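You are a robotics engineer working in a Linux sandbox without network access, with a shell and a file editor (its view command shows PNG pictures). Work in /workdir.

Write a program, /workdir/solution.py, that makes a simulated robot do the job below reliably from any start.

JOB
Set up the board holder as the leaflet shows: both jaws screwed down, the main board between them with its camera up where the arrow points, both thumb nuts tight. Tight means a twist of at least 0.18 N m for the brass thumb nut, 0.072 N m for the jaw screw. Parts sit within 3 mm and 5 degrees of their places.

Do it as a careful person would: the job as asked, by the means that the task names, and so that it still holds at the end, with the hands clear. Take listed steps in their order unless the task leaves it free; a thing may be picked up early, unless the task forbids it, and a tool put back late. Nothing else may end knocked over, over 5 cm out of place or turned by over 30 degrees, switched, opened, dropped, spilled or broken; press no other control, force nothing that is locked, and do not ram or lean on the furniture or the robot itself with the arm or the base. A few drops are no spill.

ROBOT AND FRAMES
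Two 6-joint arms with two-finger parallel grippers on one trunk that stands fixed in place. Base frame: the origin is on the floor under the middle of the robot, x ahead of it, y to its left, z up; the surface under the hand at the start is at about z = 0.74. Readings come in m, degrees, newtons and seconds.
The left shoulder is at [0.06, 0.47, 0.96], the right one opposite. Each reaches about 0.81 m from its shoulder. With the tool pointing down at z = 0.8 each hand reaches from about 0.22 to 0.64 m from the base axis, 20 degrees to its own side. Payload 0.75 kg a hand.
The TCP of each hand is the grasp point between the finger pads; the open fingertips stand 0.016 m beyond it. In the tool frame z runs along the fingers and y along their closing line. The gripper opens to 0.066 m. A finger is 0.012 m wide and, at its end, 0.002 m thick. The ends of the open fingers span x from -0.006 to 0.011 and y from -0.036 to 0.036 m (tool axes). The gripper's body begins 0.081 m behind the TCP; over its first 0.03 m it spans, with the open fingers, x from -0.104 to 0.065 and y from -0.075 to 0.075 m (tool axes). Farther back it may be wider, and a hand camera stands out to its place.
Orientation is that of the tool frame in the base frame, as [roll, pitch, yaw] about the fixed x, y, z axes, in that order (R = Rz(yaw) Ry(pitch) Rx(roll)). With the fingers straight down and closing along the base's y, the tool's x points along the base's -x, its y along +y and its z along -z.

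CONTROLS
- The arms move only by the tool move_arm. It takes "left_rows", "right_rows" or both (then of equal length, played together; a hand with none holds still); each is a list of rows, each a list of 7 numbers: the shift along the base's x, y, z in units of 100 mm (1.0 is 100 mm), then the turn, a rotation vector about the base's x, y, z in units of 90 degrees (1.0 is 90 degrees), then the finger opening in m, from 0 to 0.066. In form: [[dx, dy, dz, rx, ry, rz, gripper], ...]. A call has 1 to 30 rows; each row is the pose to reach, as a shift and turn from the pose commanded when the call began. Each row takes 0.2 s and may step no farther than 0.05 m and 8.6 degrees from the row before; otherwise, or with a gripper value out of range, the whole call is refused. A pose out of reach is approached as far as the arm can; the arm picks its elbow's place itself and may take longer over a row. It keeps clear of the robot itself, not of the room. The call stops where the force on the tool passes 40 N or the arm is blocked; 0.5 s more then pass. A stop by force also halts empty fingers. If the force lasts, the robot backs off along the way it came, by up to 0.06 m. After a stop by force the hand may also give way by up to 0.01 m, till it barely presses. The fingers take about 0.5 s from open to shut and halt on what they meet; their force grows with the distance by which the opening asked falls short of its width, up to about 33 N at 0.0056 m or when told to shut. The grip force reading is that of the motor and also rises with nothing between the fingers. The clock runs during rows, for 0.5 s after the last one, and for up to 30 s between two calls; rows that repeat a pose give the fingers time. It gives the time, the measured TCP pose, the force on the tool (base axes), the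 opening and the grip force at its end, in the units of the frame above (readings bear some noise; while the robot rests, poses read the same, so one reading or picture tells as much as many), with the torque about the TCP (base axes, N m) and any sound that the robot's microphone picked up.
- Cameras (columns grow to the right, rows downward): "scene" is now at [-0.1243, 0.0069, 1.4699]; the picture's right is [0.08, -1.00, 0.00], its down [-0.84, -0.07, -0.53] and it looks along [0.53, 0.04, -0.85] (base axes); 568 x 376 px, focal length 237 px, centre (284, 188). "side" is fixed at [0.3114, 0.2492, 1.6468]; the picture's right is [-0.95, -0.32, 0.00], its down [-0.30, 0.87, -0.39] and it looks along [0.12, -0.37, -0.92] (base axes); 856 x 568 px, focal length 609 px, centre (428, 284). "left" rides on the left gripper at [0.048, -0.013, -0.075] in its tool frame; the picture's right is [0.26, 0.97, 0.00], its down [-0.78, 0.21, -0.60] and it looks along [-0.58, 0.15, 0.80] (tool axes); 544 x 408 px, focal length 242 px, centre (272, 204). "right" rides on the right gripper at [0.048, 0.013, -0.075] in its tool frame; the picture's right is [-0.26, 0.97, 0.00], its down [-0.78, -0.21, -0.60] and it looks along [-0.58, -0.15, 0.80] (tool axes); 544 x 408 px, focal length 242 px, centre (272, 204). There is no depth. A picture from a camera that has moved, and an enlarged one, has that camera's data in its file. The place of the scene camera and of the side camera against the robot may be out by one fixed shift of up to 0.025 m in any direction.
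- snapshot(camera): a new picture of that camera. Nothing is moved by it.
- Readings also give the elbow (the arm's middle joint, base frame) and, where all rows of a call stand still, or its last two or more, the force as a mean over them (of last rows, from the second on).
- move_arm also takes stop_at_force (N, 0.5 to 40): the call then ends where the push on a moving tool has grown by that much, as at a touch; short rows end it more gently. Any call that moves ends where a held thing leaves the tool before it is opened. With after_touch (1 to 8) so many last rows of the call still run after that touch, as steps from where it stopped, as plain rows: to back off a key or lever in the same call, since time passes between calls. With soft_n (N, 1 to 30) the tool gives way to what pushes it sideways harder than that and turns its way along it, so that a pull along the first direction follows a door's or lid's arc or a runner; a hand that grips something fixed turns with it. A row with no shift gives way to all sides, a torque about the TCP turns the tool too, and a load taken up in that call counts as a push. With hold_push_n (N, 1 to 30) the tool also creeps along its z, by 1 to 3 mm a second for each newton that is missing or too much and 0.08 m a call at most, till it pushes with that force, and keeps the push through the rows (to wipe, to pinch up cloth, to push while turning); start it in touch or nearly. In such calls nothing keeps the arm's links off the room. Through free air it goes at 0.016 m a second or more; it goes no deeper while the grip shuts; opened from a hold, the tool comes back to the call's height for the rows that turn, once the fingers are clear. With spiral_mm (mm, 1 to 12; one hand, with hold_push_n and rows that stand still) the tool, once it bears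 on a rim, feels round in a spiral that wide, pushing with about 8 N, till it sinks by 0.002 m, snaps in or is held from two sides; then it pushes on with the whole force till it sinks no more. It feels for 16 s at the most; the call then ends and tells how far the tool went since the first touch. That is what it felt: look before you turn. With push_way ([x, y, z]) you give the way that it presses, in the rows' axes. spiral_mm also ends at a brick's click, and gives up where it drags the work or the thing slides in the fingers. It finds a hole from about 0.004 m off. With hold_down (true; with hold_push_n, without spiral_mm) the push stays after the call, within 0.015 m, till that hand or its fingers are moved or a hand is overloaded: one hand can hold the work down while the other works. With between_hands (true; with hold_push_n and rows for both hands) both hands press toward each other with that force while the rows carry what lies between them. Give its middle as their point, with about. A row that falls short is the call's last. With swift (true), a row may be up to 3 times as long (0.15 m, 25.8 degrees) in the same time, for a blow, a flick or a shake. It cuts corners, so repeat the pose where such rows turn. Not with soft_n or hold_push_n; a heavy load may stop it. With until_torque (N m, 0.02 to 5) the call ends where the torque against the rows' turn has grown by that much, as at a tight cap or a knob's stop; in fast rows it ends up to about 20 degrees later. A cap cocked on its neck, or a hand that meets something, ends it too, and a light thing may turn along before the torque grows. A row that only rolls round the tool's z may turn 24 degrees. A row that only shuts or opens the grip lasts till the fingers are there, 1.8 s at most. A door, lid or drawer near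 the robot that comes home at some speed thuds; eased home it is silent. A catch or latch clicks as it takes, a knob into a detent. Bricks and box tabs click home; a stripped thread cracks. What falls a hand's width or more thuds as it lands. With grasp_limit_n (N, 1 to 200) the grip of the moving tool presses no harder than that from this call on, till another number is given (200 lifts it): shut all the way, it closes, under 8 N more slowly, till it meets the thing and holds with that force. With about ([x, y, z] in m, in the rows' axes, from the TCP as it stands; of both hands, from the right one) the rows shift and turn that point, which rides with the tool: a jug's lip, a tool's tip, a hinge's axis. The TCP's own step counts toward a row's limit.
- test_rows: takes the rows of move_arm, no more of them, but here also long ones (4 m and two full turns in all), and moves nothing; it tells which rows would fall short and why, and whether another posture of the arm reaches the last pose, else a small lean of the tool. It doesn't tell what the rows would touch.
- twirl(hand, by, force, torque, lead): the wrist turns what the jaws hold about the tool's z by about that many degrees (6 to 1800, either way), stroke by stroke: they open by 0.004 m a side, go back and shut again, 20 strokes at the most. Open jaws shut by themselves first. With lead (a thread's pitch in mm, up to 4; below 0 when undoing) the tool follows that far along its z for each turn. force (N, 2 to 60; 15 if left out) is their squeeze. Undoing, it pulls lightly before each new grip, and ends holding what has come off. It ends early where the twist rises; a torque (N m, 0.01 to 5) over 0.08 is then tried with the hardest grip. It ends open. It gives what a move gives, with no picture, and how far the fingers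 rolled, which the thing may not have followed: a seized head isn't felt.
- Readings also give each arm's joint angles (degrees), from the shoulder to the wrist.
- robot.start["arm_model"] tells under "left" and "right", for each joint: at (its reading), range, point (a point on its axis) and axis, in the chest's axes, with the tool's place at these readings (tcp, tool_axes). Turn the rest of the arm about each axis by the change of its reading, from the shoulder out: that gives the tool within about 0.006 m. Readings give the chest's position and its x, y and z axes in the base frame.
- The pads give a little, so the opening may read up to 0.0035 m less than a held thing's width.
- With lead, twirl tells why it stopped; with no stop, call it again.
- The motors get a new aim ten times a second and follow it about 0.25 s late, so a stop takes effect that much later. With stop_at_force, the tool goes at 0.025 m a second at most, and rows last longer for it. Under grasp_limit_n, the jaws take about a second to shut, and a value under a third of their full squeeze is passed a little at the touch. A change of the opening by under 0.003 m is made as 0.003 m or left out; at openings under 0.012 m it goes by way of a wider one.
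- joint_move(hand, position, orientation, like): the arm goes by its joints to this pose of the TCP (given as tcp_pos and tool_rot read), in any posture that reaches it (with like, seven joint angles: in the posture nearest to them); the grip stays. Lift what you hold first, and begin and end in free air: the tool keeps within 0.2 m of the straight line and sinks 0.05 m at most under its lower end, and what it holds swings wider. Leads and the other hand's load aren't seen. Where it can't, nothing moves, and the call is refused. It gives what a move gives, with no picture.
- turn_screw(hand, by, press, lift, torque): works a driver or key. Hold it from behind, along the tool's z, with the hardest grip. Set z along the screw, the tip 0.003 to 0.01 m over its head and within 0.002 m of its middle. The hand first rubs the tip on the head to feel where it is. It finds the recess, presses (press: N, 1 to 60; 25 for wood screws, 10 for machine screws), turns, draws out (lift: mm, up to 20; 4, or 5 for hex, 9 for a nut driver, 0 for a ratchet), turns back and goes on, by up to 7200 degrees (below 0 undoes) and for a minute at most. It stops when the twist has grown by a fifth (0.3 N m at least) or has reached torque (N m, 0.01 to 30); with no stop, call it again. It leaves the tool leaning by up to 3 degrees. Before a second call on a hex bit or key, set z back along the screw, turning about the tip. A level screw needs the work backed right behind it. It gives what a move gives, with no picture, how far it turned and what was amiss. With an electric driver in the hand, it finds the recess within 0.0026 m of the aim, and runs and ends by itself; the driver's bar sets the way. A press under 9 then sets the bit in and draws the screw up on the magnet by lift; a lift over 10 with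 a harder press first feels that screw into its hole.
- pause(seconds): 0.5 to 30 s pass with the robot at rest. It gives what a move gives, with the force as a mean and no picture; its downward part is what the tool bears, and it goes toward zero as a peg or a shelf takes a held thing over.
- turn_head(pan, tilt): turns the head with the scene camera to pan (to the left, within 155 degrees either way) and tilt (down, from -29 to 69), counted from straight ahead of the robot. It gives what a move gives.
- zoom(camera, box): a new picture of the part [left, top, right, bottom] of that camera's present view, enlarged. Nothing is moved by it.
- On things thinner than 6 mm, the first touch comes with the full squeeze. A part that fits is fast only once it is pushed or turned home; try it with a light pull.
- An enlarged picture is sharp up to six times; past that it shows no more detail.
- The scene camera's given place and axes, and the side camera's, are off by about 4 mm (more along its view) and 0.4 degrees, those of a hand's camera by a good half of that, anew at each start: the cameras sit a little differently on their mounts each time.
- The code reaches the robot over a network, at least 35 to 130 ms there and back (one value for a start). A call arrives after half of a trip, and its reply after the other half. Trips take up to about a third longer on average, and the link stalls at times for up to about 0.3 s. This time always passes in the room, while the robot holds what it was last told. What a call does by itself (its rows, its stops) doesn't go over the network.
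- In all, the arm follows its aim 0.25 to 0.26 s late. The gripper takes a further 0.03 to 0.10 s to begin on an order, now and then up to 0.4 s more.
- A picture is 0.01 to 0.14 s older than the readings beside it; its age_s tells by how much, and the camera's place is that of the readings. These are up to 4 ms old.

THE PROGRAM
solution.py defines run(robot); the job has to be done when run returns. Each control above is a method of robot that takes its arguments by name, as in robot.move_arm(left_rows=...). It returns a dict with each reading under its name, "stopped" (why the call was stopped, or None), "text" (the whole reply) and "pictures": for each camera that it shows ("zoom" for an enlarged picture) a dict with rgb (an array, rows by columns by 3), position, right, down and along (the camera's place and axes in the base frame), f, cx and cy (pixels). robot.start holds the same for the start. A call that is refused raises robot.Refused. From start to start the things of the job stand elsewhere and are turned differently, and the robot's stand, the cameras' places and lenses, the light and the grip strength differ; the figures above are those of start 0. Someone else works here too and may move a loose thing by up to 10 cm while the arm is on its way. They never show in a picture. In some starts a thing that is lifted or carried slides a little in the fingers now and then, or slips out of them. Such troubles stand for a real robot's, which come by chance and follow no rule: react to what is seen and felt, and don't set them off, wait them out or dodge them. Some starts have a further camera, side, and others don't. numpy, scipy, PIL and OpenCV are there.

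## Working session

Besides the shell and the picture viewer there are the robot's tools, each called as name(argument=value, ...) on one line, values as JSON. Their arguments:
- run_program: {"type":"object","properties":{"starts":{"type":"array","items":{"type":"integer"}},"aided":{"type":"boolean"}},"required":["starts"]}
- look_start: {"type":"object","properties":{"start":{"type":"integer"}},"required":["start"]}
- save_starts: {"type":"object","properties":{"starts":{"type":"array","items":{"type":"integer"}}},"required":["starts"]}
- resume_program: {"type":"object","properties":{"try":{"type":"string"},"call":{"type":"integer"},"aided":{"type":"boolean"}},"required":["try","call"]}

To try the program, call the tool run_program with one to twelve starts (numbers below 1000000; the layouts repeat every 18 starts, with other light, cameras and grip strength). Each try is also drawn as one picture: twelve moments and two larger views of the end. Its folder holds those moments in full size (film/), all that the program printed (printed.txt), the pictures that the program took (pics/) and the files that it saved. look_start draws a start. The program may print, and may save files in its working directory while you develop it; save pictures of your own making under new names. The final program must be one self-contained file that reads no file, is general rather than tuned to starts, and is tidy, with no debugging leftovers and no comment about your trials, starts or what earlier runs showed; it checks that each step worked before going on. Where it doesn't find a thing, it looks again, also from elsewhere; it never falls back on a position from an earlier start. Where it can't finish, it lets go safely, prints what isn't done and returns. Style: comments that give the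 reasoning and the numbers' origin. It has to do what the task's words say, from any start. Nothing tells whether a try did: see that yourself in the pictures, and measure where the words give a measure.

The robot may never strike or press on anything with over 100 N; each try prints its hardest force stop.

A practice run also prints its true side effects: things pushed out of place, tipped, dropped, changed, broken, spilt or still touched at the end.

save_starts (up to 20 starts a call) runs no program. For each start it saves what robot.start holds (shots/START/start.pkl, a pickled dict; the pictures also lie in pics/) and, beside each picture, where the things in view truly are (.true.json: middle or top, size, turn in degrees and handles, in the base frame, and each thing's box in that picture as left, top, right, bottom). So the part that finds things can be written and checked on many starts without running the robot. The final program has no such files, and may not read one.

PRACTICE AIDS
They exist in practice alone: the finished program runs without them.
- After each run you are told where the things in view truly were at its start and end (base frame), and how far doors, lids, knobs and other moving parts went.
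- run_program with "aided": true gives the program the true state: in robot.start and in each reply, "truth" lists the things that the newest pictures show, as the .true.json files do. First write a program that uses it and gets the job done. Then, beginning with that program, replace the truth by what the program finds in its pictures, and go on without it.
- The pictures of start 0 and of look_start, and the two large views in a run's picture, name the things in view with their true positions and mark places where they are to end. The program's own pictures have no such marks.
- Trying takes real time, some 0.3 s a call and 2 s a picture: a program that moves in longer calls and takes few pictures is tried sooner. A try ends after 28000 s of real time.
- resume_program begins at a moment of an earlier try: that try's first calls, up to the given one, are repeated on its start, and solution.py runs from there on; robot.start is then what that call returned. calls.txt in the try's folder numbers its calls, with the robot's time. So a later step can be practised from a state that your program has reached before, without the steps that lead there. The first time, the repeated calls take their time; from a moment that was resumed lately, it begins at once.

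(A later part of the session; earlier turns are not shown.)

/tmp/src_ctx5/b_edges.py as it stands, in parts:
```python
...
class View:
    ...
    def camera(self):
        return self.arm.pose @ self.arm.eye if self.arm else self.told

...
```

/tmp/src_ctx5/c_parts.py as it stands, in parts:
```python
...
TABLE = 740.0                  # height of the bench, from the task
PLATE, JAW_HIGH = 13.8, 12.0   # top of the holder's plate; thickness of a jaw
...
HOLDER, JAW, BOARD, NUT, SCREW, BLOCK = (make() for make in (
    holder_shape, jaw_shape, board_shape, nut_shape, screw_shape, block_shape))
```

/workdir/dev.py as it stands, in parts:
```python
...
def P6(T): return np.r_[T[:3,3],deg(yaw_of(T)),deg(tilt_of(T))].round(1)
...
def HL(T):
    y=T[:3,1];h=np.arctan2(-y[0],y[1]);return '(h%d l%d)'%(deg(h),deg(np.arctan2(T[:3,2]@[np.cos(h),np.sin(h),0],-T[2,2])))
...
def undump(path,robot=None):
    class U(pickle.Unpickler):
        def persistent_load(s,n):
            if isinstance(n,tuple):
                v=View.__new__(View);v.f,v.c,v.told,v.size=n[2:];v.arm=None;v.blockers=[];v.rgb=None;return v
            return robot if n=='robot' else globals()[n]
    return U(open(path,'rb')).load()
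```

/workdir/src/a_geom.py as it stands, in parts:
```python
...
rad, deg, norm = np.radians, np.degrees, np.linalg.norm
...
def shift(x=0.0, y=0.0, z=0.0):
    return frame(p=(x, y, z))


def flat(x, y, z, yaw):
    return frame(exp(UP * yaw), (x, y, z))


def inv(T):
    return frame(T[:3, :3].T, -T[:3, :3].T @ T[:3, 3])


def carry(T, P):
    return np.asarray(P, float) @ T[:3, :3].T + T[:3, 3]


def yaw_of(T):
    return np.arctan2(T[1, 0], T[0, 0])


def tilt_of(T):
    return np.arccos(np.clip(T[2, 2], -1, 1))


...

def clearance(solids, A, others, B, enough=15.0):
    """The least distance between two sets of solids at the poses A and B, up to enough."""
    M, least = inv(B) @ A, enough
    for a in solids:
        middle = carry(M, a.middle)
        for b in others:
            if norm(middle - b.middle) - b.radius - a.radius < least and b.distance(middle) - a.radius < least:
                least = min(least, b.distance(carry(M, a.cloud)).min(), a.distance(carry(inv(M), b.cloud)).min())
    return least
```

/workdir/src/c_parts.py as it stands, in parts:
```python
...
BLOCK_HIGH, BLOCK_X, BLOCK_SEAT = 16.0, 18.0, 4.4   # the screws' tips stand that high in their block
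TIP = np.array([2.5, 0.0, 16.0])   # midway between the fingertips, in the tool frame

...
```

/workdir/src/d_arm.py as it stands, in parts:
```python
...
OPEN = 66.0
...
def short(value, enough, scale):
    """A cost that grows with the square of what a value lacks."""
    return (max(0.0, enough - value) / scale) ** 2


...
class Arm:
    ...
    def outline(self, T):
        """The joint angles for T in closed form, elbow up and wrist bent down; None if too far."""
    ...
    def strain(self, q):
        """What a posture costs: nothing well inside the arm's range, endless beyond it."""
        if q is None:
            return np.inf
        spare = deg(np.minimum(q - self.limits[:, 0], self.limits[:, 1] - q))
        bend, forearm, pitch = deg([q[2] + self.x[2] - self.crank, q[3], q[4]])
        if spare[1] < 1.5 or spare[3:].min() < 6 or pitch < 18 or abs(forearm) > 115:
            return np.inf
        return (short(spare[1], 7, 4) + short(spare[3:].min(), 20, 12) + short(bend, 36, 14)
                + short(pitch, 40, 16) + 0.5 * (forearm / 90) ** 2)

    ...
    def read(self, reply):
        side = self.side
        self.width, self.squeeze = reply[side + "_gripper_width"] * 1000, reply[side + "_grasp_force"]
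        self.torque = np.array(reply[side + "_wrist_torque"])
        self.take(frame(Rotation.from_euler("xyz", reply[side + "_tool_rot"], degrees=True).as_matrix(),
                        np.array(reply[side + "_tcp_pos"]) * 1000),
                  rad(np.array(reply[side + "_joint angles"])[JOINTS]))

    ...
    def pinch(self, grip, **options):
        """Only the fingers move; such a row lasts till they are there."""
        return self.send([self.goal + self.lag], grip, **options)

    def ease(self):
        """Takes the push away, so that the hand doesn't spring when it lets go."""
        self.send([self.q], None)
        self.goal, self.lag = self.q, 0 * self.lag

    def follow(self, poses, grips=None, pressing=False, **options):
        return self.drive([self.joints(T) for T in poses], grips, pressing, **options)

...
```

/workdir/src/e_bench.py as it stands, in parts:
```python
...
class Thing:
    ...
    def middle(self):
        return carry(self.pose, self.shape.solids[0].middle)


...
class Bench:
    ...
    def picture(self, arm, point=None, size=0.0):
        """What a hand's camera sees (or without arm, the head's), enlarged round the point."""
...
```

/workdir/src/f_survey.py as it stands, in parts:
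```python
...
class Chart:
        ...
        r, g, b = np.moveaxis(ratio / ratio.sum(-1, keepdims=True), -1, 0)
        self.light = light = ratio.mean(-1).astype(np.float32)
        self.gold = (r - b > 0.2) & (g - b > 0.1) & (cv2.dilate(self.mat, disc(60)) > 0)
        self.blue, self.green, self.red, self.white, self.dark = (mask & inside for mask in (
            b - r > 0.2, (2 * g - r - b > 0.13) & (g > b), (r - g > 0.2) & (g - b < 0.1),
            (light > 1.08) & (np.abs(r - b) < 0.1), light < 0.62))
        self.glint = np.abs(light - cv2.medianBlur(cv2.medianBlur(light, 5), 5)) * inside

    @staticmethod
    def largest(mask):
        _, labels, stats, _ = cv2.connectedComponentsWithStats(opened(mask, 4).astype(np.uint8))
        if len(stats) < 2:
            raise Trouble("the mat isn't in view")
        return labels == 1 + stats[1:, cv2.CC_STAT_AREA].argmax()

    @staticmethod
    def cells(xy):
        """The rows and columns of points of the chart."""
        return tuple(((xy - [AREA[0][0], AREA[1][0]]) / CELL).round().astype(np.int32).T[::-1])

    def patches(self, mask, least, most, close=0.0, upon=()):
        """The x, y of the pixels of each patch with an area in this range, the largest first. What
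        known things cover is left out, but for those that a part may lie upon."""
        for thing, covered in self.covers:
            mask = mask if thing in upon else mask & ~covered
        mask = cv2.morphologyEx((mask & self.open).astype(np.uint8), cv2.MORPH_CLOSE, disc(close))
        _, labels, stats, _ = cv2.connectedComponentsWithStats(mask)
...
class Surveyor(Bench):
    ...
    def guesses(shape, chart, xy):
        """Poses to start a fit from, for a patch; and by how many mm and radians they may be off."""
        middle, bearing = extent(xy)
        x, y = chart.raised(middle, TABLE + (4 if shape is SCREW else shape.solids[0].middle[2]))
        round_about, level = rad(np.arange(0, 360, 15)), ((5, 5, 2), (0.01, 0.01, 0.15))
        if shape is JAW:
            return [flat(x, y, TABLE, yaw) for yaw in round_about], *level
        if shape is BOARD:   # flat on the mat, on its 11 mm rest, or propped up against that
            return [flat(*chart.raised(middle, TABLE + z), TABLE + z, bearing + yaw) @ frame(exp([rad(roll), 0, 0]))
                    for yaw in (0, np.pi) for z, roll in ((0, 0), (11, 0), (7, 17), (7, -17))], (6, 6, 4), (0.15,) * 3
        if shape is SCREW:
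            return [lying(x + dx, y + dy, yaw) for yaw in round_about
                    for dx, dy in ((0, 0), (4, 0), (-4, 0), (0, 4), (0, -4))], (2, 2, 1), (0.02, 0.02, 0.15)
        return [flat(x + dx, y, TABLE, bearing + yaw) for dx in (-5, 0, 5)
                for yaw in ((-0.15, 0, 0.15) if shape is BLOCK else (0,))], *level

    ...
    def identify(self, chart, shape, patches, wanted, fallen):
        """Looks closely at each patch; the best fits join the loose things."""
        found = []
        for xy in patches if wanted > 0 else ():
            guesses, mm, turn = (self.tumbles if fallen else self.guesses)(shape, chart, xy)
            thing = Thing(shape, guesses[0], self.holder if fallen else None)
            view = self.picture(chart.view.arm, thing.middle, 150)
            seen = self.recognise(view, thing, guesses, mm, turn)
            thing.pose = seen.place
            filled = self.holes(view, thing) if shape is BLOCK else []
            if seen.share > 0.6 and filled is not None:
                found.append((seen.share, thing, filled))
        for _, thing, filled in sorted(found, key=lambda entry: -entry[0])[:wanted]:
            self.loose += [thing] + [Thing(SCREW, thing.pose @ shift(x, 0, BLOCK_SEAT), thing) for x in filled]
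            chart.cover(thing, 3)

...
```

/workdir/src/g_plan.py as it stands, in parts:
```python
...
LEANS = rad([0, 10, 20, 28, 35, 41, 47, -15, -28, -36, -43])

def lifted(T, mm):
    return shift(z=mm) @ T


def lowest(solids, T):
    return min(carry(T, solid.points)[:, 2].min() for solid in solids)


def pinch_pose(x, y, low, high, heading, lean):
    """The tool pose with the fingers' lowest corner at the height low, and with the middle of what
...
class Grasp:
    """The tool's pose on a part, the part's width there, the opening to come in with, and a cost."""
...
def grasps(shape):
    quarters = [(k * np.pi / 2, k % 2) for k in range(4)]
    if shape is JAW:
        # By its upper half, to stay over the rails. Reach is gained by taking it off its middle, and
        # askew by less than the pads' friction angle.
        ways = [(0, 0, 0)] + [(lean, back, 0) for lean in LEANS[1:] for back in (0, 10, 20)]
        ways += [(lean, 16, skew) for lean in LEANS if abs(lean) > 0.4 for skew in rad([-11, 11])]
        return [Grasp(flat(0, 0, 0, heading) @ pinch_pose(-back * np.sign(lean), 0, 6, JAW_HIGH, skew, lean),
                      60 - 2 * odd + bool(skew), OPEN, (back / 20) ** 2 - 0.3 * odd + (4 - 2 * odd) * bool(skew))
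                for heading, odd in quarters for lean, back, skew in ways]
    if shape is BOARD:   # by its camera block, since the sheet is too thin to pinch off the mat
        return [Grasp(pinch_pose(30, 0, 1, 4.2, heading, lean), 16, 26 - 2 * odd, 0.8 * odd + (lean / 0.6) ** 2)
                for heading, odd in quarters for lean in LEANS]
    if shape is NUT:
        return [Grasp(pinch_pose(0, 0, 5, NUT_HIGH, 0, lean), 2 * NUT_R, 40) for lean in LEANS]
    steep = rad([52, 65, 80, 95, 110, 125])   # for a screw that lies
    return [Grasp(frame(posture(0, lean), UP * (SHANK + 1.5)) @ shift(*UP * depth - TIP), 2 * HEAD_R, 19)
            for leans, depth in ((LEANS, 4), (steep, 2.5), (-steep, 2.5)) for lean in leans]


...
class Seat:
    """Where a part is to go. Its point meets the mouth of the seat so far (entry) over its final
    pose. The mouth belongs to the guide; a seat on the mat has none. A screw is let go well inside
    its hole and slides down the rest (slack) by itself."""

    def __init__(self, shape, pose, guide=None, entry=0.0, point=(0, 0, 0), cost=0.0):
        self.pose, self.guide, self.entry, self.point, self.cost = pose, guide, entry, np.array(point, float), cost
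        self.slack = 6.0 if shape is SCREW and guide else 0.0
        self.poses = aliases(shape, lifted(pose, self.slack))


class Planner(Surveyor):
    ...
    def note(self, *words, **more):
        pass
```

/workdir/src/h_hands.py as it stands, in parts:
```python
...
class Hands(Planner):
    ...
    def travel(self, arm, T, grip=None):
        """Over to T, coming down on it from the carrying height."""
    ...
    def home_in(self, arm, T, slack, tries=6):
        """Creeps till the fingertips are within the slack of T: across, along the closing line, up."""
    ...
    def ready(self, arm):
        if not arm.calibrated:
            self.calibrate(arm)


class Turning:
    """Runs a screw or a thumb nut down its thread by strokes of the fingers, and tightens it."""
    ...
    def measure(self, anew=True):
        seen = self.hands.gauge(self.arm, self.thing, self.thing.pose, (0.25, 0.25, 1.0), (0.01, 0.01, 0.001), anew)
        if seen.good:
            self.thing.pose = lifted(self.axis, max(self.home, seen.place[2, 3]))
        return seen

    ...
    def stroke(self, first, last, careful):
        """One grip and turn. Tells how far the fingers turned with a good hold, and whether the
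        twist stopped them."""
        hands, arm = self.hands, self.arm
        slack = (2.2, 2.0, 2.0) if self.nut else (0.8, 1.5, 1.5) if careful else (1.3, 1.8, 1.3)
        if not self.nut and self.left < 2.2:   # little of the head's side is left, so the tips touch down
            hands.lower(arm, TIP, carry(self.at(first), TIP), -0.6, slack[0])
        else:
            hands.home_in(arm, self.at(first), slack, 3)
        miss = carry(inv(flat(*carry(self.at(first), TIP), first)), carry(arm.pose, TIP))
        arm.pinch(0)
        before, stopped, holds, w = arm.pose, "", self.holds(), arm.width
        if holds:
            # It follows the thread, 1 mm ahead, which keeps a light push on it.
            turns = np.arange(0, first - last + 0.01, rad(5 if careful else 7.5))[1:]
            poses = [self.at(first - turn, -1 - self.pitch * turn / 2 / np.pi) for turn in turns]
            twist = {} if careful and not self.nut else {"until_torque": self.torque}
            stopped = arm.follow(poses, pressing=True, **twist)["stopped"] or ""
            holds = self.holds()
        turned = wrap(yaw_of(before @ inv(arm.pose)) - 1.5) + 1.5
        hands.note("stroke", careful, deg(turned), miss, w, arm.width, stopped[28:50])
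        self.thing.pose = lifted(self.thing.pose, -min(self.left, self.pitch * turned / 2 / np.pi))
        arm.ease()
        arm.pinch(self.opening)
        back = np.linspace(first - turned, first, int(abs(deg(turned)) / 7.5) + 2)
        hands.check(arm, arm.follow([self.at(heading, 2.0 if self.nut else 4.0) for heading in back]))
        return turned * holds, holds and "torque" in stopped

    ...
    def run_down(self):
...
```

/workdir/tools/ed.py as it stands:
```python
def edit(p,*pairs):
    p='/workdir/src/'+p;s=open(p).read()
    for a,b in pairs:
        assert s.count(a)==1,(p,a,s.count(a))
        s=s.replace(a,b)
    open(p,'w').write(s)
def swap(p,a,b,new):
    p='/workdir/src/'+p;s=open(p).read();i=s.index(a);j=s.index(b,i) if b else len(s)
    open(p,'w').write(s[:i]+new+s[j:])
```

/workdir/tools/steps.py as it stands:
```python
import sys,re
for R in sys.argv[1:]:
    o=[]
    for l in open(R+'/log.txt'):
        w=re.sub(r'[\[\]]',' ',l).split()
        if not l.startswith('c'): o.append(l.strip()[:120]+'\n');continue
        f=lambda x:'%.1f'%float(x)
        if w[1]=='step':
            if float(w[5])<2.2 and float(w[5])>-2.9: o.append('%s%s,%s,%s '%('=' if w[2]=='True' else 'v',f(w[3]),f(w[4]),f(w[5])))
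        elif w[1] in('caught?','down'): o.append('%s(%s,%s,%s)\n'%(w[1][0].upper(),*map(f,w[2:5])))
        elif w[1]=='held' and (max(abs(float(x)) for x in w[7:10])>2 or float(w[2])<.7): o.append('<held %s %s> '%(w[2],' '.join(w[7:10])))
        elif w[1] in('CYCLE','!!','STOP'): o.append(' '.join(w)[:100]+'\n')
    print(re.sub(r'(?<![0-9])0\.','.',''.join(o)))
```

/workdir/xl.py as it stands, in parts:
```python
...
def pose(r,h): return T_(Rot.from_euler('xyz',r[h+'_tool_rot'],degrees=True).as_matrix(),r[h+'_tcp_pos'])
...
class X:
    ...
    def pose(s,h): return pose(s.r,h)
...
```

```bash
cd /workdir && cat > /tmp/b.py <<'E'
exec(open('/workdir/dev.py').read())
job,name,args,calls=undump('/workdir/runs/058_start11/ck204_put.pkl')
t=args[0].held;args[0].held=None
seat=job.seat(JAW,-1);print('seat',P6(seat.pose),deg(job.arms[0].crank),[deg(a.x[:6]) for a in job.arms])
for arm in job.arms:
  for hd in (0,90,180,270):
    for lean in (28,35,41,47,-28,-36,-43):
      for back in (10,20,26):
        g=flat(0,0,0,rad(hd))@pinch_pose(-back*np.sign(lean),0,6,JAW_HIGH,0,rad(lean));T=seat.pose@g
        q=arm.outline(T)
        if q is not None: print(arm.side,HL(T),back,deg(q).round(1),round(float(arm.strain(q)),1),round(float(arm.strain(arm.outline(lifted(T,CARRY)))),1))
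E
python /tmp/b.py | sed 's/np.float64//g'; grep -v '  step\| reg ' runs/058_start15/log.txt | grep -A12 'c201 grip' | cut -c1-120
```

```text
seat [590.7 -10.  753.8  90.1   0. ] 11.227521614389156 [array([-0.13, -0.44,  0.13, -0.75,  0.05,  1.38]), array([0., 0., 0., 0., 0., 0.])]
left (h-179 l-43) 20 [  52.8   75.    27.   -40.3   56.3 -112. ] inf inf
left (h-179 l-43) 26 [  53.2   72.9   31.3  -41.5   54.9 -109.8] inf 2.0
left (h0 l41) 26 [ 52.3  74.7  25.7 -37.2  57.9  65.1] inf inf
left (h0 l47) 10 [ 52.3  76.9  24.  -44.1  55.2  69.2] inf inf
left (h0 l47) 20 [ 53.1  73.1  31.9 -46.4  53.   73.4] inf 1.8
left (h0 l47) 26 [ 53.5  71.4  35.3 -47.5  52.1  75.4] inf 0.9
right (h-179 l-36) 20 [  50.    73.6   26.3  -31.6   59.2 -118.7] inf 4.3
right (h-179 l-36) 26 [  50.4   71.2   31.1  -32.5   57.4 -116.8] inf 2.0
right (h-179 l-43) 10 [  50.7   72.3   32.1  -41.3   53.  -110.5] inf 1.7
right (h-179 l-43) 20 [  51.4   69.5   37.9  -43.    51.3 -107.3] inf 0.5
right (h-179 l-43) 26 [  51.9   68.1   40.8  -44.    50.5 -105.6] 2.0 0.3
right (h0 l35) 26 [ 50.   73.1  26.3 -30.4  60.1  60.5] inf 4.3
right (h0 l41) 10 [ 50.1  74.2  26.8 -37.2  56.1  64.9] inf 3.9
right (h0 l41) 20 [ 50.8  70.6  34.  -39.1  53.7  68.4] inf 1.1
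right (h0 l41) 26 [ 51.3  69.   37.4 -40.   52.6  70.2] inf 0.6
right (h0 l47) 10 [ 51.2  70.9  36.4 -47.9  50.1  75.6] inf 0.7
right (h0 l47) 20 [ 52.   68.5  41.3 -49.7  49.   78.7] inf 0.2
right (h0 l47) 26 [ 52.5  67.3  43.9 -50.6  48.5  80.4] 1.4 0.2
c201 grip [-0.69 0.43 0.09 -0.11 0.05 -0.13] 57.40 32.50
c203 held 0.99 212 [-3.8 5.0 1.1 0.9 -0.1 10.7] #14
c203 == put right [592.2 -19.1 753.8] t=253/236
c207 held 0.90 193 [-0.16 -0.01 0.00 -0.21 0.26 0.16] #15
c210 held 0.89 192 [0.00 -0.01 0.04 0.17 0.12 -0.08] #16
c222 stop [0.6 -0.6 -2.3]
c224 held 0.91 195 [-0.11 0.02 0.05 0.13 0.09 0.06] #17
c224 caught? [-0.0 -0.6 -2.5]
c238 down [1.3 0.1 -24.3] 27.20
c255 down [0.5 -0.0 -25.1] 27.20
c265 down [1.0 -0.5 -25.4] 27.20
c268 == sits right jaw [592.2 -19.1 753.8] t=309/281
c270 gauge 0.99 [0.19 -0.52 -0.20 -0.08 0.70 -0.24] #18
```

```bash
cd /workdir && cp -r src /tmp/src_ctx6 && cat > /tmp/e.py <<'E'
exec(open('/workdir/tools/ed.py').read())
swap('g_plan.py','''        # By its upper half, to stay over the rails.''','''    if shape is BOARD:   # by its camera''','''        # By its upper half, to stay over the rails. Reach is gained by taking it off its middle.
        ways = [(0, 0)] + [(lean, back) for lean in [*LEANS[1:], *rad([51, 55])] for back in (0, 10, 18, 24)]
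        return [Grasp(flat(0, 0, 0, heading) @ pinch_pose(-back * np.sign(lean), 0, 6, JAW_HIGH, 0, lean),
                      60 - 2 * odd, OPEN, (back / 20) ** 4 + back / 40 - 0.3 * odd)
                for heading, odd in quarters for lean, back in ways]
''')
edit('g_plan.py',('''The mouth belongs to the guide; a seat on the mat has none. A screw is let go well inside
    its hole and slides down the rest (slack) by itself."""''','''The mouth belongs to the guide; a seat on the mat has none. A screw may be let go well inside
    its hole, and a jaw between the rails: it slides down the rest (slack) by itself."""'''))
edit('d_arm.py',('''        if spare[1] < 1.5 or''','''        if spare[1] < 0.8 or'''),
('''        return (short(spare[1], 7, 4) + short(spare[3:].min(), 20, 12) + short(bend, 36, 14)
                + short(pitch, 40, 16) + 0.5 * (forearm / 90) ** 2)''','''        return (short(spare[1], 7, 5) + short(spare[1], 3.8, 0.9) + short(spare[3:].min(), 20, 12)
                + short(bend, 36, 14) + short(pitch, 40, 16) + 0.5 * (forearm / 90) ** 2)'''))
edit('f_survey.py',('''            thing.pose = seen.place
            filled =''','''            thing.pose = seen.place if fallen else self.grounded(seen, shape)
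            filled ='''),
('''    @staticmethod
    def holes(''','''    @staticmethod
    def grounded(seen, shape):
        """A fit is least sure of the distance: a part on the mat is slid along the line of sight till
        it touches the mat. Only the board may lie higher, on its rest."""
        ray = seen.place[:3, 3] - seen.view.camera[:3, 3]
        low = lowest(shape.solids, seen.place) - TABLE
        floor = REST_HIGH * (shape is BOARD and low > REST_HIGH / 2 and tilt_of(seen.place) < 0.07)
        return shift(*ray * (floor - low) / ray[2]) @ seen.place

    @staticmethod
    def holes('''),
("for z, roll in ((0, 0), (11, 0), (7, 17), (7, -17))]","for z, roll in ((0, 0), (REST_HIGH, 0), (7, 17), (7, -17))]"),
("flat on the mat, on its 11 mm rest, or","flat on the mat, on its rest, or"))
edit('c_parts.py',('''TIP = np''','''REST_HIGH = 11.0               # a white block that the board may lie on or lean against
TIP = np'''))
edit('g_plan.py',('''def lifted(T, mm):
    return shift(z=mm) @ T


def lowest(solids, T):
    return min(carry(T, solid.points)[:, 2].min() for solid in solids)


''',''))
edit('a_geom.py',('''def inv(T):''','''def lifted(T, mm):
    return shift(z=mm) @ T


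def inv(T):'''),('''def clearance(''','''def lowest(solids, T):
    return min(carry(T, solid.points)[:, 2].min() for solid in solids)


def clearance('''))
edit('h_hands.py',('''hands.note("stroke", careful, deg(turned), miss, w, arm.width, stopped[28:50])''','''hands.note("stroke", careful, deg(turned), miss, w, arm.width, arm.torque, arm.squeeze, stopped[28:50])'''))
E
cat tools/ed.py; python /tmp/e.py; cat >> hook.py <<'E'
if os.path.exists('/workdir/steps.py'): exec(open('/workdir/steps.py').read())
E
python - <<'E'
import json,glob
for s in (4,6,11,12,14,17,0,15):
    f=sorted(glob.glob('/workdir/shots/%d/pics/*scene*.true.json'%s)+glob.glob('/workdir/shots/%d/*scene*.true.json'%s))
    for t in json.load(open(f[0])):
        if 'board' in t.get('name','') and 'main' in t['name']: print(s,{k:v for k,v in t.items() if k!='name'})
E
```

```text
def edit(p,*pairs):
    p='/workdir/src/'+p;s=open(p).read()
    for a,b in pairs:
        assert s.count(a)==1,(p,a,s.count(a))
        s=s.replace(a,b)
    open(p,'w').write(s)
def swap(p,a,b,new):
    p='/workdir/src/'+p;s=open(p).read();i=s.index(a);j=s.index(b,i) if b else len(s)
    open(p,'w').write(s[:i]+new+s[j:])Traceback (most recent call last):
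  File "<stdin>", line 5, in <module>
AttributeError: 'str' object has no attribute 'get'
```

```bash
cd /workdir && python - <<'E'
import json,glob
for s in (4,6,11,12,14,17,0,15):
    f=sorted(glob.glob('/workdir/shots/%d/pics/*scene*.true.json'%s)+glob.glob('/workdir/shots/%d/*scene*.true.json'%s))
    d=json.load(open(f[0]))
    if s==4: print(list(d.keys()))
    for t in [v for v in d.values() if isinstance(v,list)][0]:
        if 'main' in str(t): print(s,str(t)[:260])
E
echo "STEPS[:]=[(JAW,-1),(JAW,1),(BOARD,0),(NUT,-1)]" > steps.py
```

```text
['time_s', 'things']
4 {'name': 'green main board', 'centre': [0.357, -0.095, 0.75], 'size': [0.1, 0.044, 0.004], 'yaw': -119.0, 'tilt': 20, 'foot_top_z': [0.74, 0.759], 'box': [300, 200, 336, 226]}
6 {'name': 'green main board', 'centre': [0.316, 0.036, 0.748], 'size': [0.1, 0.044, 0.004], 'yaw': -94.0, 'tilt': 15, 'foot_top_z': [0.74, 0.756], 'box': [260, 210, 288, 220]}
11 {'name': 'green main board', 'centre': [0.41, -0.015, 0.748], 'size': [0.1, 0.044, 0.004], 'yaw': -108.0, 'tilt': 17, 'foot_top_z': [0.74, 0.757], 'box': [299, 184, 325, 202]}
12 {'name': 'green main board', 'centre': [0.353, -0.037, 0.75], 'size': [0.1, 0.044, 0.004], 'yaw': -89.0, 'tilt': 20, 'foot_top_z': [0.74, 0.76], 'box': [200, 263, 233, 284]}
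14 {'name': 'green main board', 'centre': [0.385, -0.151, 0.748], 'size': [0.1, 0.044, 0.004], 'yaw': -89.0, 'tilt': 7, 'foot_top_z': [0.74, 0.756], 'box': [329, 218, 362, 233]}
17 {'name': 'green main board', 'centre': [0.343, 0.013, 0.748], 'size': [0.1, 0.044, 0.004], 'yaw': -101.0, 'tilt': 7, 'foot_top_z': [0.74, 0.757], 'box': [236, 193, 269, 208]}
0 {'name': 'green main board', 'centre': [0.334, 0.076, 0.742], 'size': [0.1, 0.044, 0.004], 'yaw': -103.0, 'tilt': 0, 'foot_top_z': [0.74, 0.744], 'box': [263, 177, 293, 194]}
15 {'name': 'green main board', 'centre': [0.453, -0.169, 0.742], 'size': [0.1, 0.044, 0.004], 'yaw': -121.0, 'tilt': 0, 'foot_top_z': [0.74, 0.744], 'box': [341, 203, 367, 222]}
```

run_program(starts=[11,14,16,4])

```text
start 11: the program ran to its end; ended at 1128 s after 886 calls; force stops 0; side effects: none; picture: runs/060_start11/film.png
truly, at the start (base frame, m): blue holder jaw middle [0.588, 0.125, 0.748], turned -94.0 degrees; blue holder jaw middle [0.637, -0.33, 0.748], turned -6.0 degrees; green main board middle [0.41, -0.015, 0.748], turned -108.0 degrees; jaw screw middle [0.504, 0.086, 0.743], turned -147.0 degrees; jaw screw middle [0.52, 0.119, 0.755], turned -90.0 degrees; brass thumb nut middle [0.531, -0.25, 0.746], turned -55.0 degrees; brass thumb nut middle [0.467, -0.237, 0.746], turned -107.0 degrees; yellow screwdriver middle [0.468, -0.785, 0.81], turned 137.0 degrees; stubby screwdriver middle [0.438, 0.161, 0.756], turned -67.0 degrees; green back cover middle [0.585, -0.972, 0.766], turned -90.0 degrees
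truly, at the end (base frame, m): blue holder jaw middle [0.585, -0.008, 0.762], turned 91.0 degrees; blue holder jaw middle [0.585, -0.147, 0.762], turned -90.0 degrees; green main board middle [0.585, -0.077, 0.768], turned -90.0 degrees; jaw screw middle [0.504, 0.086, 0.743], turned -147.0 degrees; jaw screw middle [0.52, 0.119, 0.755], turned -90.0 degrees; brass thumb nut middle [0.531, -0.25, 0.746], turned -55.0 degrees; brass thumb nut middle [0.585, -0.018, 0.773], turned 107.0 degrees; stubby screwdriver middle [0.438, 0.161, 0.756], turned -67.0 degrees
The jaw: it can't be set down as it sits in the fingers.
The jaw: it isn't where it was.
The board: it slipped out of the fingers.
The thumb nut: it can't be felt to be tight.

start 14: the program ran to its end; ended at 683 s after 547 calls; force stops 0; side effects: none; picture: runs/060_start14/film.png
truly, at the start (base frame, m): blue holder jaw middle [0.543, 0.156, 0.748], turned 21.0 degrees; blue holder jaw middle [0.545, -0.291, 0.748], turned -19.0 degrees; green main board middle [0.385, -0.151, 0.748], turned -89.0 degrees; jaw screw middle [0.47, 0.155, 0.755], turned -90.0 degrees; jaw screw middle [0.453, 0.043, 0.743], turned 9.0 degrees; brass thumb nut middle [0.467, -0.216, 0.746], turned -99.0 degrees; brass thumb nut middle [0.562, -0.374, 0.746], turned -98.0 degrees; stubby screwdriver middle [0.374, 0.051, 0.756], turned -69.0 degrees; leaflet middle [0.721, -0.089, 0.873], turned -90.0 degrees
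truly, at the end (base frame, m): blue holder jaw middle [0.535, -0.009, 0.762], turned 90.0 degrees; blue holder jaw middle [0.535, -0.147, 0.762], turned -90.0 degrees; green main board middle [0.535, -0.079, 0.768], turned -90.0 degrees; jaw screw middle [0.47, 0.155, 0.755], turned -90.0 degrees; jaw screw middle [0.453, 0.043, 0.743], turned 9.0 degrees; brass thumb nut middle [0.535, -0.018, 0.773], turned 24.0 degrees; brass thumb nut middle [0.562, -0.374, 0.746], turned -98.0 degrees; stubby screwdriver middle [0.374, 0.051, 0.756], turned -69.0 degrees; yellow screwdriver middle [0.417, -0.785, 0.81], turned 137.0 degrees
The jaw: it slipped out of the fingers.

start 16: the program ran to its end; ended at 1266 s after 899 calls; force stops 0; side effects: none; picture: runs/060_start16/film.png
truly, at the start (base frame, m): blue holder jaw middle [0.584, 0.278, 0.748], turned -176.0 degrees; blue holder jaw middle [0.599, -0.121, 0.748], turned 16.0 degrees; green main board middle [0.325, -0.026, 0.742], turned -100.0 degrees; jaw screw middle [0.42, 0.305, 0.755], turned -90.0 degrees; jaw screw middle [0.42, 0.269, 0.755], turned -90.0 degrees; brass thumb nut middle [0.314, -0.113, 0.746], turned -106.0 degrees; brass thumb nut middle [0.412, -0.202, 0.746], turned -55.0 degrees; stubby screwdriver middle [0.309, 0.194, 0.756], turned -61.0 degrees; leaflet middle [0.777, 0.147, 0.873], turned -87.0 degrees
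truly, at the end (base frame, m): blue holder jaw middle [0.485, 0.142, 0.762], turned 91.0 degrees; blue holder jaw middle [0.485, 0.003, 0.762], turned -90.0 degrees; green main board middle [0.485, 0.073, 0.768], turned -90.0 degrees; jaw screw middle [0.42, 0.305, 0.755], turned -90.0 degrees; jaw screw middle [0.42, 0.269, 0.755], turned -90.0 degrees; brass thumb nut middle [0.485, 0.132, 0.773], turned -127.0 degrees; brass thumb nut middle [0.412, -0.202, 0.746], turned -55.0 degrees; yellow screwdriver middle [0.368, -0.635, 0.81], turned 137.0 degrees; stubby screwdriver middle [0.309, 0.194, 0.756], turned -61.0 degrees
The jaw: it isn't where it was.
The thumb nut: it can't be felt to be tight.
The thumb nut: it can't be felt to be tight.
The thumb nut: it can't be felt to be tight.
Giving up, as the thumb nut can't be done. Not done: thumb nut.

start 4: the program ran to its end; ended at 983 s after 703 calls; force stops 0; side effects: none; picture: runs/060_start4/film.png
truly, at the start (base frame, m): blue holder jaw middle [0.537, 0.068, 0.748], turned 151.0 degrees; blue holder jaw middle [0.572, -0.363, 0.748], turned -98.0 degrees; green main board middle [0.357, -0.095, 0.75], turned -119.0 degrees; jaw screw middle [0.47, 0.105, 0.755], turned -90.0 degrees; jaw screw middle [0.47, 0.069, 0.755], turned -90.0 degrees; brass thumb nut middle [0.43, -0.317, 0.746], turned -144.0 degrees; brass thumb nut middle [0.412, -0.372, 0.746], turned -104.0 degrees; stubby screwdriver middle [0.339, 0.063, 0.756], turned -82.0 degrees
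truly, at the end (base frame, m): blue holder jaw middle [0.535, -0.058, 0.762], turned 90.0 degrees; blue holder jaw middle [0.535, -0.197, 0.762], turned -90.0 degrees; green main board middle [0.535, -0.127, 0.768], turned -90.0 degrees; jaw screw middle [0.47, 0.105, 0.755], turned -90.0 degrees; jaw screw middle [0.47, 0.069, 0.755], turned -90.0 degrees; brass thumb nut middle [0.535, -0.068, 0.773], turned -74.0 degrees; brass thumb nut middle [0.412, -0.372, 0.746], turned -104.0 degrees; stubby screwdriver middle [0.339, 0.063, 0.756], turned -82.0 degrees
The board: it isn't where it was.
The thumb nut: it can't be felt to be tight.
```

```bash
cd /workdir; tools/sum.sh runs/060_start{11,14,16,4} | cut -c1-420; for s in 16 4; do grep 'stroke True' runs/060_start$s/log.txt | head -16 | cut -d' ' -f4- | cut -c1-80; echo; done
```

```text
## runs/060_start11
c19 jaw -1 t=13/18: p34 p31 pick l (h-3l47) put-mat <<c47 !! put it can't be set down as it sits in the fingers>> put-mat p28 pick l (h-150l46) put-mat p14 p10 pick r (h119l40) put cd-25.3 
c168 jaw 1 t=211/180: p0 pick r (h-95l-15) spot0.05#14 <<c183 !! pick it isn't where it was>> p0 pick r (h-95l-15) put cd-28.3 
c248 board 0 t=293/245: p2 pick r (h162l-32) <<c280 STOP stopped in row 7 (right hand): the held thing left the tool; the commanded pose is now the measured >> <<c280 !! pick it slipped out of the fingers>> p2 pick r (h163l-30) put cd-4.0 
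c342 thumb nut -1 t=386/313: p2 pick r (h-14l-36) put ccccd-7.9 sweep r[35 70 10] <<c789 !! tighten it can't be felt to be tight>> run33 care24  sweep r[35 70 10] <<c815 STOP stopped in row 9 (right hand): the held thing left the tool; the commanded pose is now the measured >> run3 care9 T4 T3 end t=1128/914
## runs/060_start14
c20 jaw -1 t=13/20: p8 p3 pick l (h111l-36) put ccd-27.4 
c104 jaw 1 t=111/99: p-0 p-0 pick r (h-109l0) <<c135 STOP stopped in row 6 (right hand): the held thing left the tool; the commanded pose is now the measured >> <<c135 !! pick it slipped out of the fingers>> p-0 pick r (h-109l0) put cd-28.2 
c198 board 0 t=221/182: p1 pick r (h91l16) put cd-4.3 
c264 thumb nut -1 t=285/234: p1 pick r (h-105l20) put cd-7.7 sweep r[28 90 0] run25 care2 x T24 T2 end t=682/519
## runs/060_start16
c18 jaw -1 t=13/16: p-0 p-0 pick l (h93l0) put cd-28.0 
c85 jaw 1 t=83/68: p4 p4 pick r (h15l20) put-mat p1 pick r (h90l-27) spot0.11#11 <<c144 !! pick it isn't where it was>> p1 pick r (h91l-27) put cd-27.4 
c199 board 0 t=221/178: p0 pick l (h-100l10) put cd-2.9 
c261 thumb nut -1 t=279/220: p0 pick l (h90l-14) put cd-8.2 sweep l[0 110 -70] <<c567 !! tighten it can't be felt to be tight>> run11 care24 T18 T20 T23 sweep l[0 110 -70] <<c737 !! tighten it can't be felt to be tight>> run1 care24 T2 T23 T25 T38 T4 T27 T27 T28 sweep l[0 110 -70] <<c896 !! tighten it can't be felt to be tight>> <<c896 !! mount the thumb nut can't be done>> run1 care24 T9 T2 T2 T2 T5 T5 T4 end t=1265
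## runs/060_start4
c18 jaw -1 t=13/15: p7 p8 pick r (h-119l-36) put cd-27.4 
c92 jaw 1 t=106/94: p-0 pick r (h-8l0) put cd-27.9 
c148 board 0 t=156/131: p0 pick r (h60l0) spot0.09#16 <<c178 !! pick it isn't where it was>> p0 pick r (h63l0) put cd-4.1 
c237 thumb nut -1 t=226/190: p0 pick r (h14l-14) put cd-8.6 sweep r[28 100 -20] <<c545 !! tighten it can't be felt to be tight>> run18 care24  sweep r[28 100 -20] run1 care24 T2 T1 end t=983/813
40.11 [1.8 1.5 1.1] 26.90 26.90 [0.33 0.12 0.01] 30.10 
39.81 [1.6 -0.5 1.6] 26.40 26.40 [-0.15 -0.21 0.00] 30.00 
39.83 [-1.2 -0.1 -0.3] 26.90 26.90 [-0.27 -0.06 0.05] 30.10 
39.51 [0.2 0.5 -1.6] 27.00 27.00 [0.12 0.23 0.09] 30.50 
37.82 [-0.66 0.55 -0.46] 26.40 26.60 [0.15 0.31 0.38] 29.60 
39.51 [-0.1 -1.1 1.4] 26.60 26.70 [0.18 0.07 0.06] 30.10 
39.51 [0.6 0.4 1.8] 27.00 26.70 [-0.01 -0.18 0.08] 30.00 
39.72 [0.18 0.46 -0.18] 27.00 26.90 [-0.18 -0.10 0.16] 30.00 
18.00 [-0.7 0.6 -1.6] 27.00 26.40 [0.15 0.25 -0.19] 29.70 : the torque grew by t
39.31 [-0.56 0.75 0.13] 27.00 26.90 [0.22 0.00 0.10] 29.90 
37.92 [1.5 -2.5 3.7] 27.00 26.20 [0.21 0.01 0.25] 30.10 
38.83 [-0.9 1.4 -1.7] 27.00 26.10 [0.01 -0.10 0.24] 30.10 
20.50 [-1.9 0.6 -0.3] 27.00 26.60 [0.18 0.15 -0.09] 30.30 : the torque grew by t
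39.31 [1.1 -0.4 0.5] 27.00 26.90 [0.18 0.15 0.12] 30.30 
38.91 [1.8 -0.3 1.3] 27.00 27.00 [0.02 -0.20 0.13] 29.80 
38.91 [0.55 -0.54 0.68] 27.00 26.20 [0.01 -0.28 0.16] 29.60 

39.80 [-2.0 0.0 -1.1] 26.90 26.90 [0.42 0.01 0.07] 33.00 
40.71 [0.16 0.00 0.16] 26.40 26.40 [0.38 -0.01 0.06] 32.60 
40.00 [0.75 0.45 -0.16] 27.00 26.90 [0.31 -0.03 0.14] 32.60 
37.88 [1.1 0.0 0.1] 26.90 26.50 [0.27 -0.06 0.45] 32.70 
39.74 [-1.9 -0.4 1.3] 26.40 26.50 [0.26 -0.05 0.05] 33.60 
39.69 [-1.4 1.2 0.7] 27.00 26.70 [0.23 -0.10 0.13] 33.00 
39.34 [0.1 1.5 0.4] 27.00 26.50 [0.26 -0.10 0.14] 33.10 
39.50 [0.45 0.86 0.25] 27.00 26.70 [0.29 0.00 0.11] 32.60 
39.74 [0.51 0.76 -0.67] 27.00 26.70 [0.30 0.02 0.12] 33.00 
40.05 [-1.3 -0.1 1.7] 27.00 26.50 [0.28 -0.07 0.11] 32.70 
38.79 [-0.1 -0.3 1.4] 27.00 26.00 [0.36 -0.18 0.32] 33.70 
39.50 [-0.9 0.1 0.6] 26.90 26.90 [0.26 -0.09 0.18] 33.30 
39.60 [-0.44 0.49 -0.68] 26.90 26.90 [0.24 -0.07 0.19] 32.90 
40.00 [-1.0 -0.3 1.6] 26.90 26.90 [0.27 -0.05 0.11] 32.90 
39.69 [0.0 1.0 1.3] 26.90 26.90 [0.26 -0.07 0.23] 32.90 
39.64 [0.74 0.56 -0.35] 26.90 26.90 [0.28 -0.04 0.18] 32.60 
```

```bash
cd /workdir && cat > tools/play.py <<'E'
import json,sys,numpy as np
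np.set_printoptions(precision=2,suppress=True,linewidth=200)
for R in sys.argv[1:]:
    M=[json.loads(l) for l in open(R+'/moves.txt')]
    for side in('left','right'):
        rows=[m for m in M if m[1]==side];out=[]
        for j in range(6):
            E=[];S=[]
            for a,m in zip(rows,rows[1:]):
                q0,g0,l0,g1,l1,q1,pl=(v[j] for v in m[6:13])
                if m[2] or m[3] or l0==0 or l1==0: continue
                e=(q1-g1)*np.sign(l1)
                (E if l0*l1<0 else S).append((e,pl,abs(g1-q0)))
            E=np.array(E);S=np.array(S)
            if len(E)>5 and len(S)>5:
                out.append('j%d rev %+.2f±%.2f (pl %.2f n%d) same %+.2f±%.2f'%(j,np.median(E[:,0]),1.48*np.median(abs(E[:,0]-np.median(E[:,0]))),np.median(E[:,1]),len(E),np.median(S[:,0]),1.48*np.median(abs(S[:,0]-np.median(S[:,0])))))
        if out: print(R[-7:],side[0],' | '.join(out[:3]));print('          ',' | '.join(out[3:]))
E
python tools/play.py runs/060_start{11,14,16,4}
```

```text
start11 l j0 rev +0.02±0.09 (pl 0.17 n9) same -0.00±0.08 | j1 rev +0.47±0.87 (pl 0.96 n6) same -0.08±0.19 | j2 rev +0.01±0.27 (pl 0.40 n8) same -0.17±0.27
           j4 rev -0.24±0.44 (pl 0.15 n7) same +0.05±0.17 | j5 rev -0.22±0.69 (pl 0.13 n7) same +0.08±0.21
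start11 r j0 rev +0.11±0.18 (pl 0.17 n48) same -0.08±0.13 | j1 rev +0.07±0.46 (pl 1.13 n37) same +0.12±0.28 | j2 rev +0.09±0.59 (pl 0.40 n46) same +0.32±0.55
           j3 rev -0.10±0.33 (pl 0.05 n33) same -0.05±0.22 | j4 rev +0.01±0.70 (pl 0.15 n34) same +0.21±0.34 | j5 rev +0.16±0.30 (pl 0.13 n54) same +0.05±0.23
start14 l j2 rev -0.02±0.29 (pl 0.40 n6) same -0.14±0.38 | j3 rev +0.07±0.73 (pl 0.05 n6) same -0.39±1.06 | j4 rev -0.09±0.14 (pl 0.15 n6) same +0.12±0.37
           j5 rev +0.17±1.13 (pl 0.13 n7) same -0.11±0.94
start14 r j0 rev +0.10±0.20 (pl 0.17 n44) same -0.02±0.10 | j1 rev +0.05±0.60 (pl 1.15 n46) same -0.06±0.22 | j2 rev +0.22±0.79 (pl 0.40 n57) same +0.05±0.48
           j3 rev -0.19±0.22 (pl 0.05 n21) same -0.01±0.32 | j4 rev -0.08±0.65 (pl 0.15 n50) same +0.07±0.49 | j5 rev -0.02±0.32 (pl 0.13 n28) same -0.01±0.32
start16 l j0 rev +0.13±0.14 (pl 0.17 n76) same -0.03±0.10 | j1 rev +0.15±0.36 (pl 1.05 n83) same +0.05±0.25 | j2 rev +0.05±0.61 (pl 0.40 n75) same +0.18±0.36
           j3 rev -0.20±0.26 (pl 0.05 n58) same +0.03±0.12 | j4 rev +0.11±0.42 (pl 0.15 n58) same +0.07±0.32 | j5 rev -0.07±0.22 (pl 0.13 n69) same +0.04±0.19
start16 r j0 rev -0.07±0.11 (pl 0.17 n10) same -0.00±0.09 | j1 rev +0.31±0.68 (pl 1.12 n11) same +0.12±0.31 | j2 rev +0.11±0.94 (pl 0.40 n13) same +0.16±0.31
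           j3 rev -0.17±0.20 (pl 0.05 n8) same -0.07±0.19 | j4 rev +0.04±0.65 (pl 0.15 n8) same -0.03±0.27 | j5 rev +0.05±0.36 (pl 0.13 n8) same +0.04±0.49
_start4 r j0 rev +0.03±0.10 (pl 0.17 n42) same +0.00±0.08 | j1 rev -0.01±0.39 (pl 1.04 n28) same +0.04±0.25 | j2 rev +0.05±0.49 (pl 0.40 n32) same +0.23±0.32
           j3 rev -0.07±0.19 (pl 0.05 n28) same +0.08±0.18 | j4 rev -0.16±0.30 (pl 0.15 n40) same +0.13±0.44 | j5 rev -0.04±0.35 (pl 0.13 n35) same -0.00±0.36
```

```bash
cd /workdir && ls runs/060_start16/*tighten* && echo /workdir/runs/060_start16/$(cd runs/060_start16; ls -v ck*tighten*|head -1) > resume.txt && cat resume.txt && cat > probe.py <<'E'
def probe(job,thing):
    t=Turning(job,thing);arm=t.arm
    def nut():
        job.picture(arm)
        n=min([x for x in TRUTH if 'nut' in x['name']],key=lambda x:norm(np.array(x['centre'])*1000-thing.middle))
        return n['yaw']
    t.make_tight=lambda:None
    job.ready(arm);arm.opening=t.opening
    for h in (t.last,t.first):
        job.travel(arm,t.at(h,22),t.opening);t.measure()
    arm.go(t.at(t.first,10),t.at(t.first,4));t.run_down()
    mid=(t.first+t.last)/2
    arm.follow([t.at(h,4) for h in np.linspace(t.first,mid+rad(20),12)])
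    for k in range(12):
        job.home_in(arm,t.at(mid+rad(20)),(2,2,2),3)
        z=carry(arm.pose,TIP)[2]-carry(t.at(mid),TIP)[2]
        y0=nut();arm.pinch(0);y1=nut();out=[];b=arm.pose
        for a in range(8,41,8):
            r=arm.follow([t.at(mid+rad(20-a+4),-1),t.at(mid+rad(20-a),-1)],pressing=True)
            out.append('%d:%.2f/%d'%(deg(yaw_of(b@inv(arm.pose))),arm.torque[2],nut())+''.join(l for l in txt(r) if 'ound' in l or 'crack' in l))
            if arm.torque[2]>0.33: break
        arm.ease();y2=nut();arm.pinch(t.opening)
        arm.follow([t.at(h,2) for h in np.linspace(mid+rad(20-a),mid+rad(20),6)])
        job.note('P','z%.1f'%z,y0,y1,' '.join(out),y2,arm.width)
E
```

```text
runs/060_start16/ck323_tighten.pkl
runs/060_start16/ck569_tighten.pkl
runs/060_start16/ck739_tighten.pkl
/workdir/runs/060_start16/ck323_tighten.pkl
```

resume_program(try="060_start16", call=323, aided=true)

```text
start 16: the program ran to its end; ended at 681 s after 281 calls; force stops 0; side effects: none; picture: runs/061_start16/film.png
truly, at the start (base frame, m): blue holder jaw middle [0.584, 0.278, 0.748], turned -176.0 degrees; blue holder jaw middle [0.599, -0.121, 0.748], turned 16.0 degrees; green main board middle [0.325, -0.026, 0.742], turned -100.0 degrees; jaw screw middle [0.42, 0.305, 0.755], turned -90.0 degrees; jaw screw middle [0.42, 0.269, 0.755], turned -90.0 degrees; brass thumb nut middle [0.314, -0.113, 0.746], turned -106.0 degrees; brass thumb nut middle [0.412, -0.202, 0.746], turned -55.0 degrees; stubby screwdriver middle [0.309, 0.194, 0.756], turned -61.0 degrees; leaflet middle [0.777, 0.147, 0.873], turned -87.0 degrees
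truly, at the end (base frame, m): blue holder jaw middle [0.485, 0.142, 0.762], turned 90.0 degrees; blue holder jaw middle [0.485, 0.003, 0.762], turned -90.0 degrees; green main board middle [0.485, 0.073, 0.768], turned -90.0 degrees; jaw screw middle [0.42, 0.269, 0.755], turned -90.0 degrees; brass thumb nut middle [0.485, 0.132, 0.773], turned -96.0 degrees; brass thumb nut middle [0.412, -0.202, 0.746], turned -55.0 degrees; stubby screwdriver middle [0.309, 0.194, 0.756], turned -61.0 degrees; leaflet middle [0.777, 0.147, 0.873], turned -87.0 degrees; yellow screwdriver middle [0.368, -0.635, 0.81], turned 137.0 degrees
```

```bash
cd /workdir && grep ' P \|STOP\|Error' runs/061_start16/log.txt | cut -c1-200; grep stroke runs/061_start16/log.txt | tail -3
```

```text
c413 P z0.5 -54.00 -55.00 7:-0.01/-63 16:-0.03/-71 23:0.08/-79 32:-0.02/-87 39:0.05/-95 -95.00 38.90
c430 P z0.5 -95.00 -95.00 7:0.01/-102 15:0.00/-110 23:0.02/-118 31:0.03/-126 39:0.03/-134 -134.00 39.40
c447 P z1.8 -134.00 -134.00 7:0.00/-142 15:0.02/-150 23:-0.03/-158 31:0.06/-166 39:0.09/-173 -173.00 38.90
c467 P z-1.7 -173.00 -174.00 7:-0.01/179 15:0.05/171 23:0.08/163 31:0.05/154 39:0.09/147 146.00 39.00
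c486 P z-0.3 146.00 146.00 8:0.02/138 15:0.03/130 23:0.13/122 32:0.01/114 40:0.03/106 106.00 39.40
c503 P z1.6 106.00 106.00 7:0.05/98 15:0.09/90 24:0.03/82 31:0.10/75 39:0.10/67 67.00 38.70
c522 P z1.5 67.00 67.00 7:0.05/59 15:0.10/51 23:0.05/43 31:0.09/35 39:0.05/27 27.00 38.90
c540 P z-1.1 27.00 26.00 7:0.01/18 15:0.00/10 23:0.06/2 31:0.10/-6 39:-0.02/-13 -14.00 39.40
c557 P z1.8 -14.00 -14.00 7:0.06/-21 15:0.09/-29 24:-0.02/-37 31:-0.01/-45 39:0.07/-53 -53.00 38.70
c574 P z1.0 -53.00 -53.00 7:0.06/-61 15:0.14/-68 22:0.18/-75 30:0.15/-76 39:0.10/-76 -76.00 39.40
c592 P z1.1 -76.00 -76.00 7:0.13/-78 14:0.18/-80 22:0.30/-86 29:0.38/-92 -92.00 39.40
c604 P z1.0 -92.00 -92.00 5:0.43/-96 -96.00 39.50
c378 stroke False 179.54 [-0.6 -1.9 0.0] 26.40 26.40 [-0.06 -0.17 0.05] 30.40 
c385 stroke False 179.75 [1.0 1.8 0.3] 26.40 26.40 [-0.28 -0.15 0.09] 29.90 
c390 stroke False 180.04 [1.8 0.5 1.0] 26.40 26.20 [-0.16 -0.03 0.13] 30.10 
```

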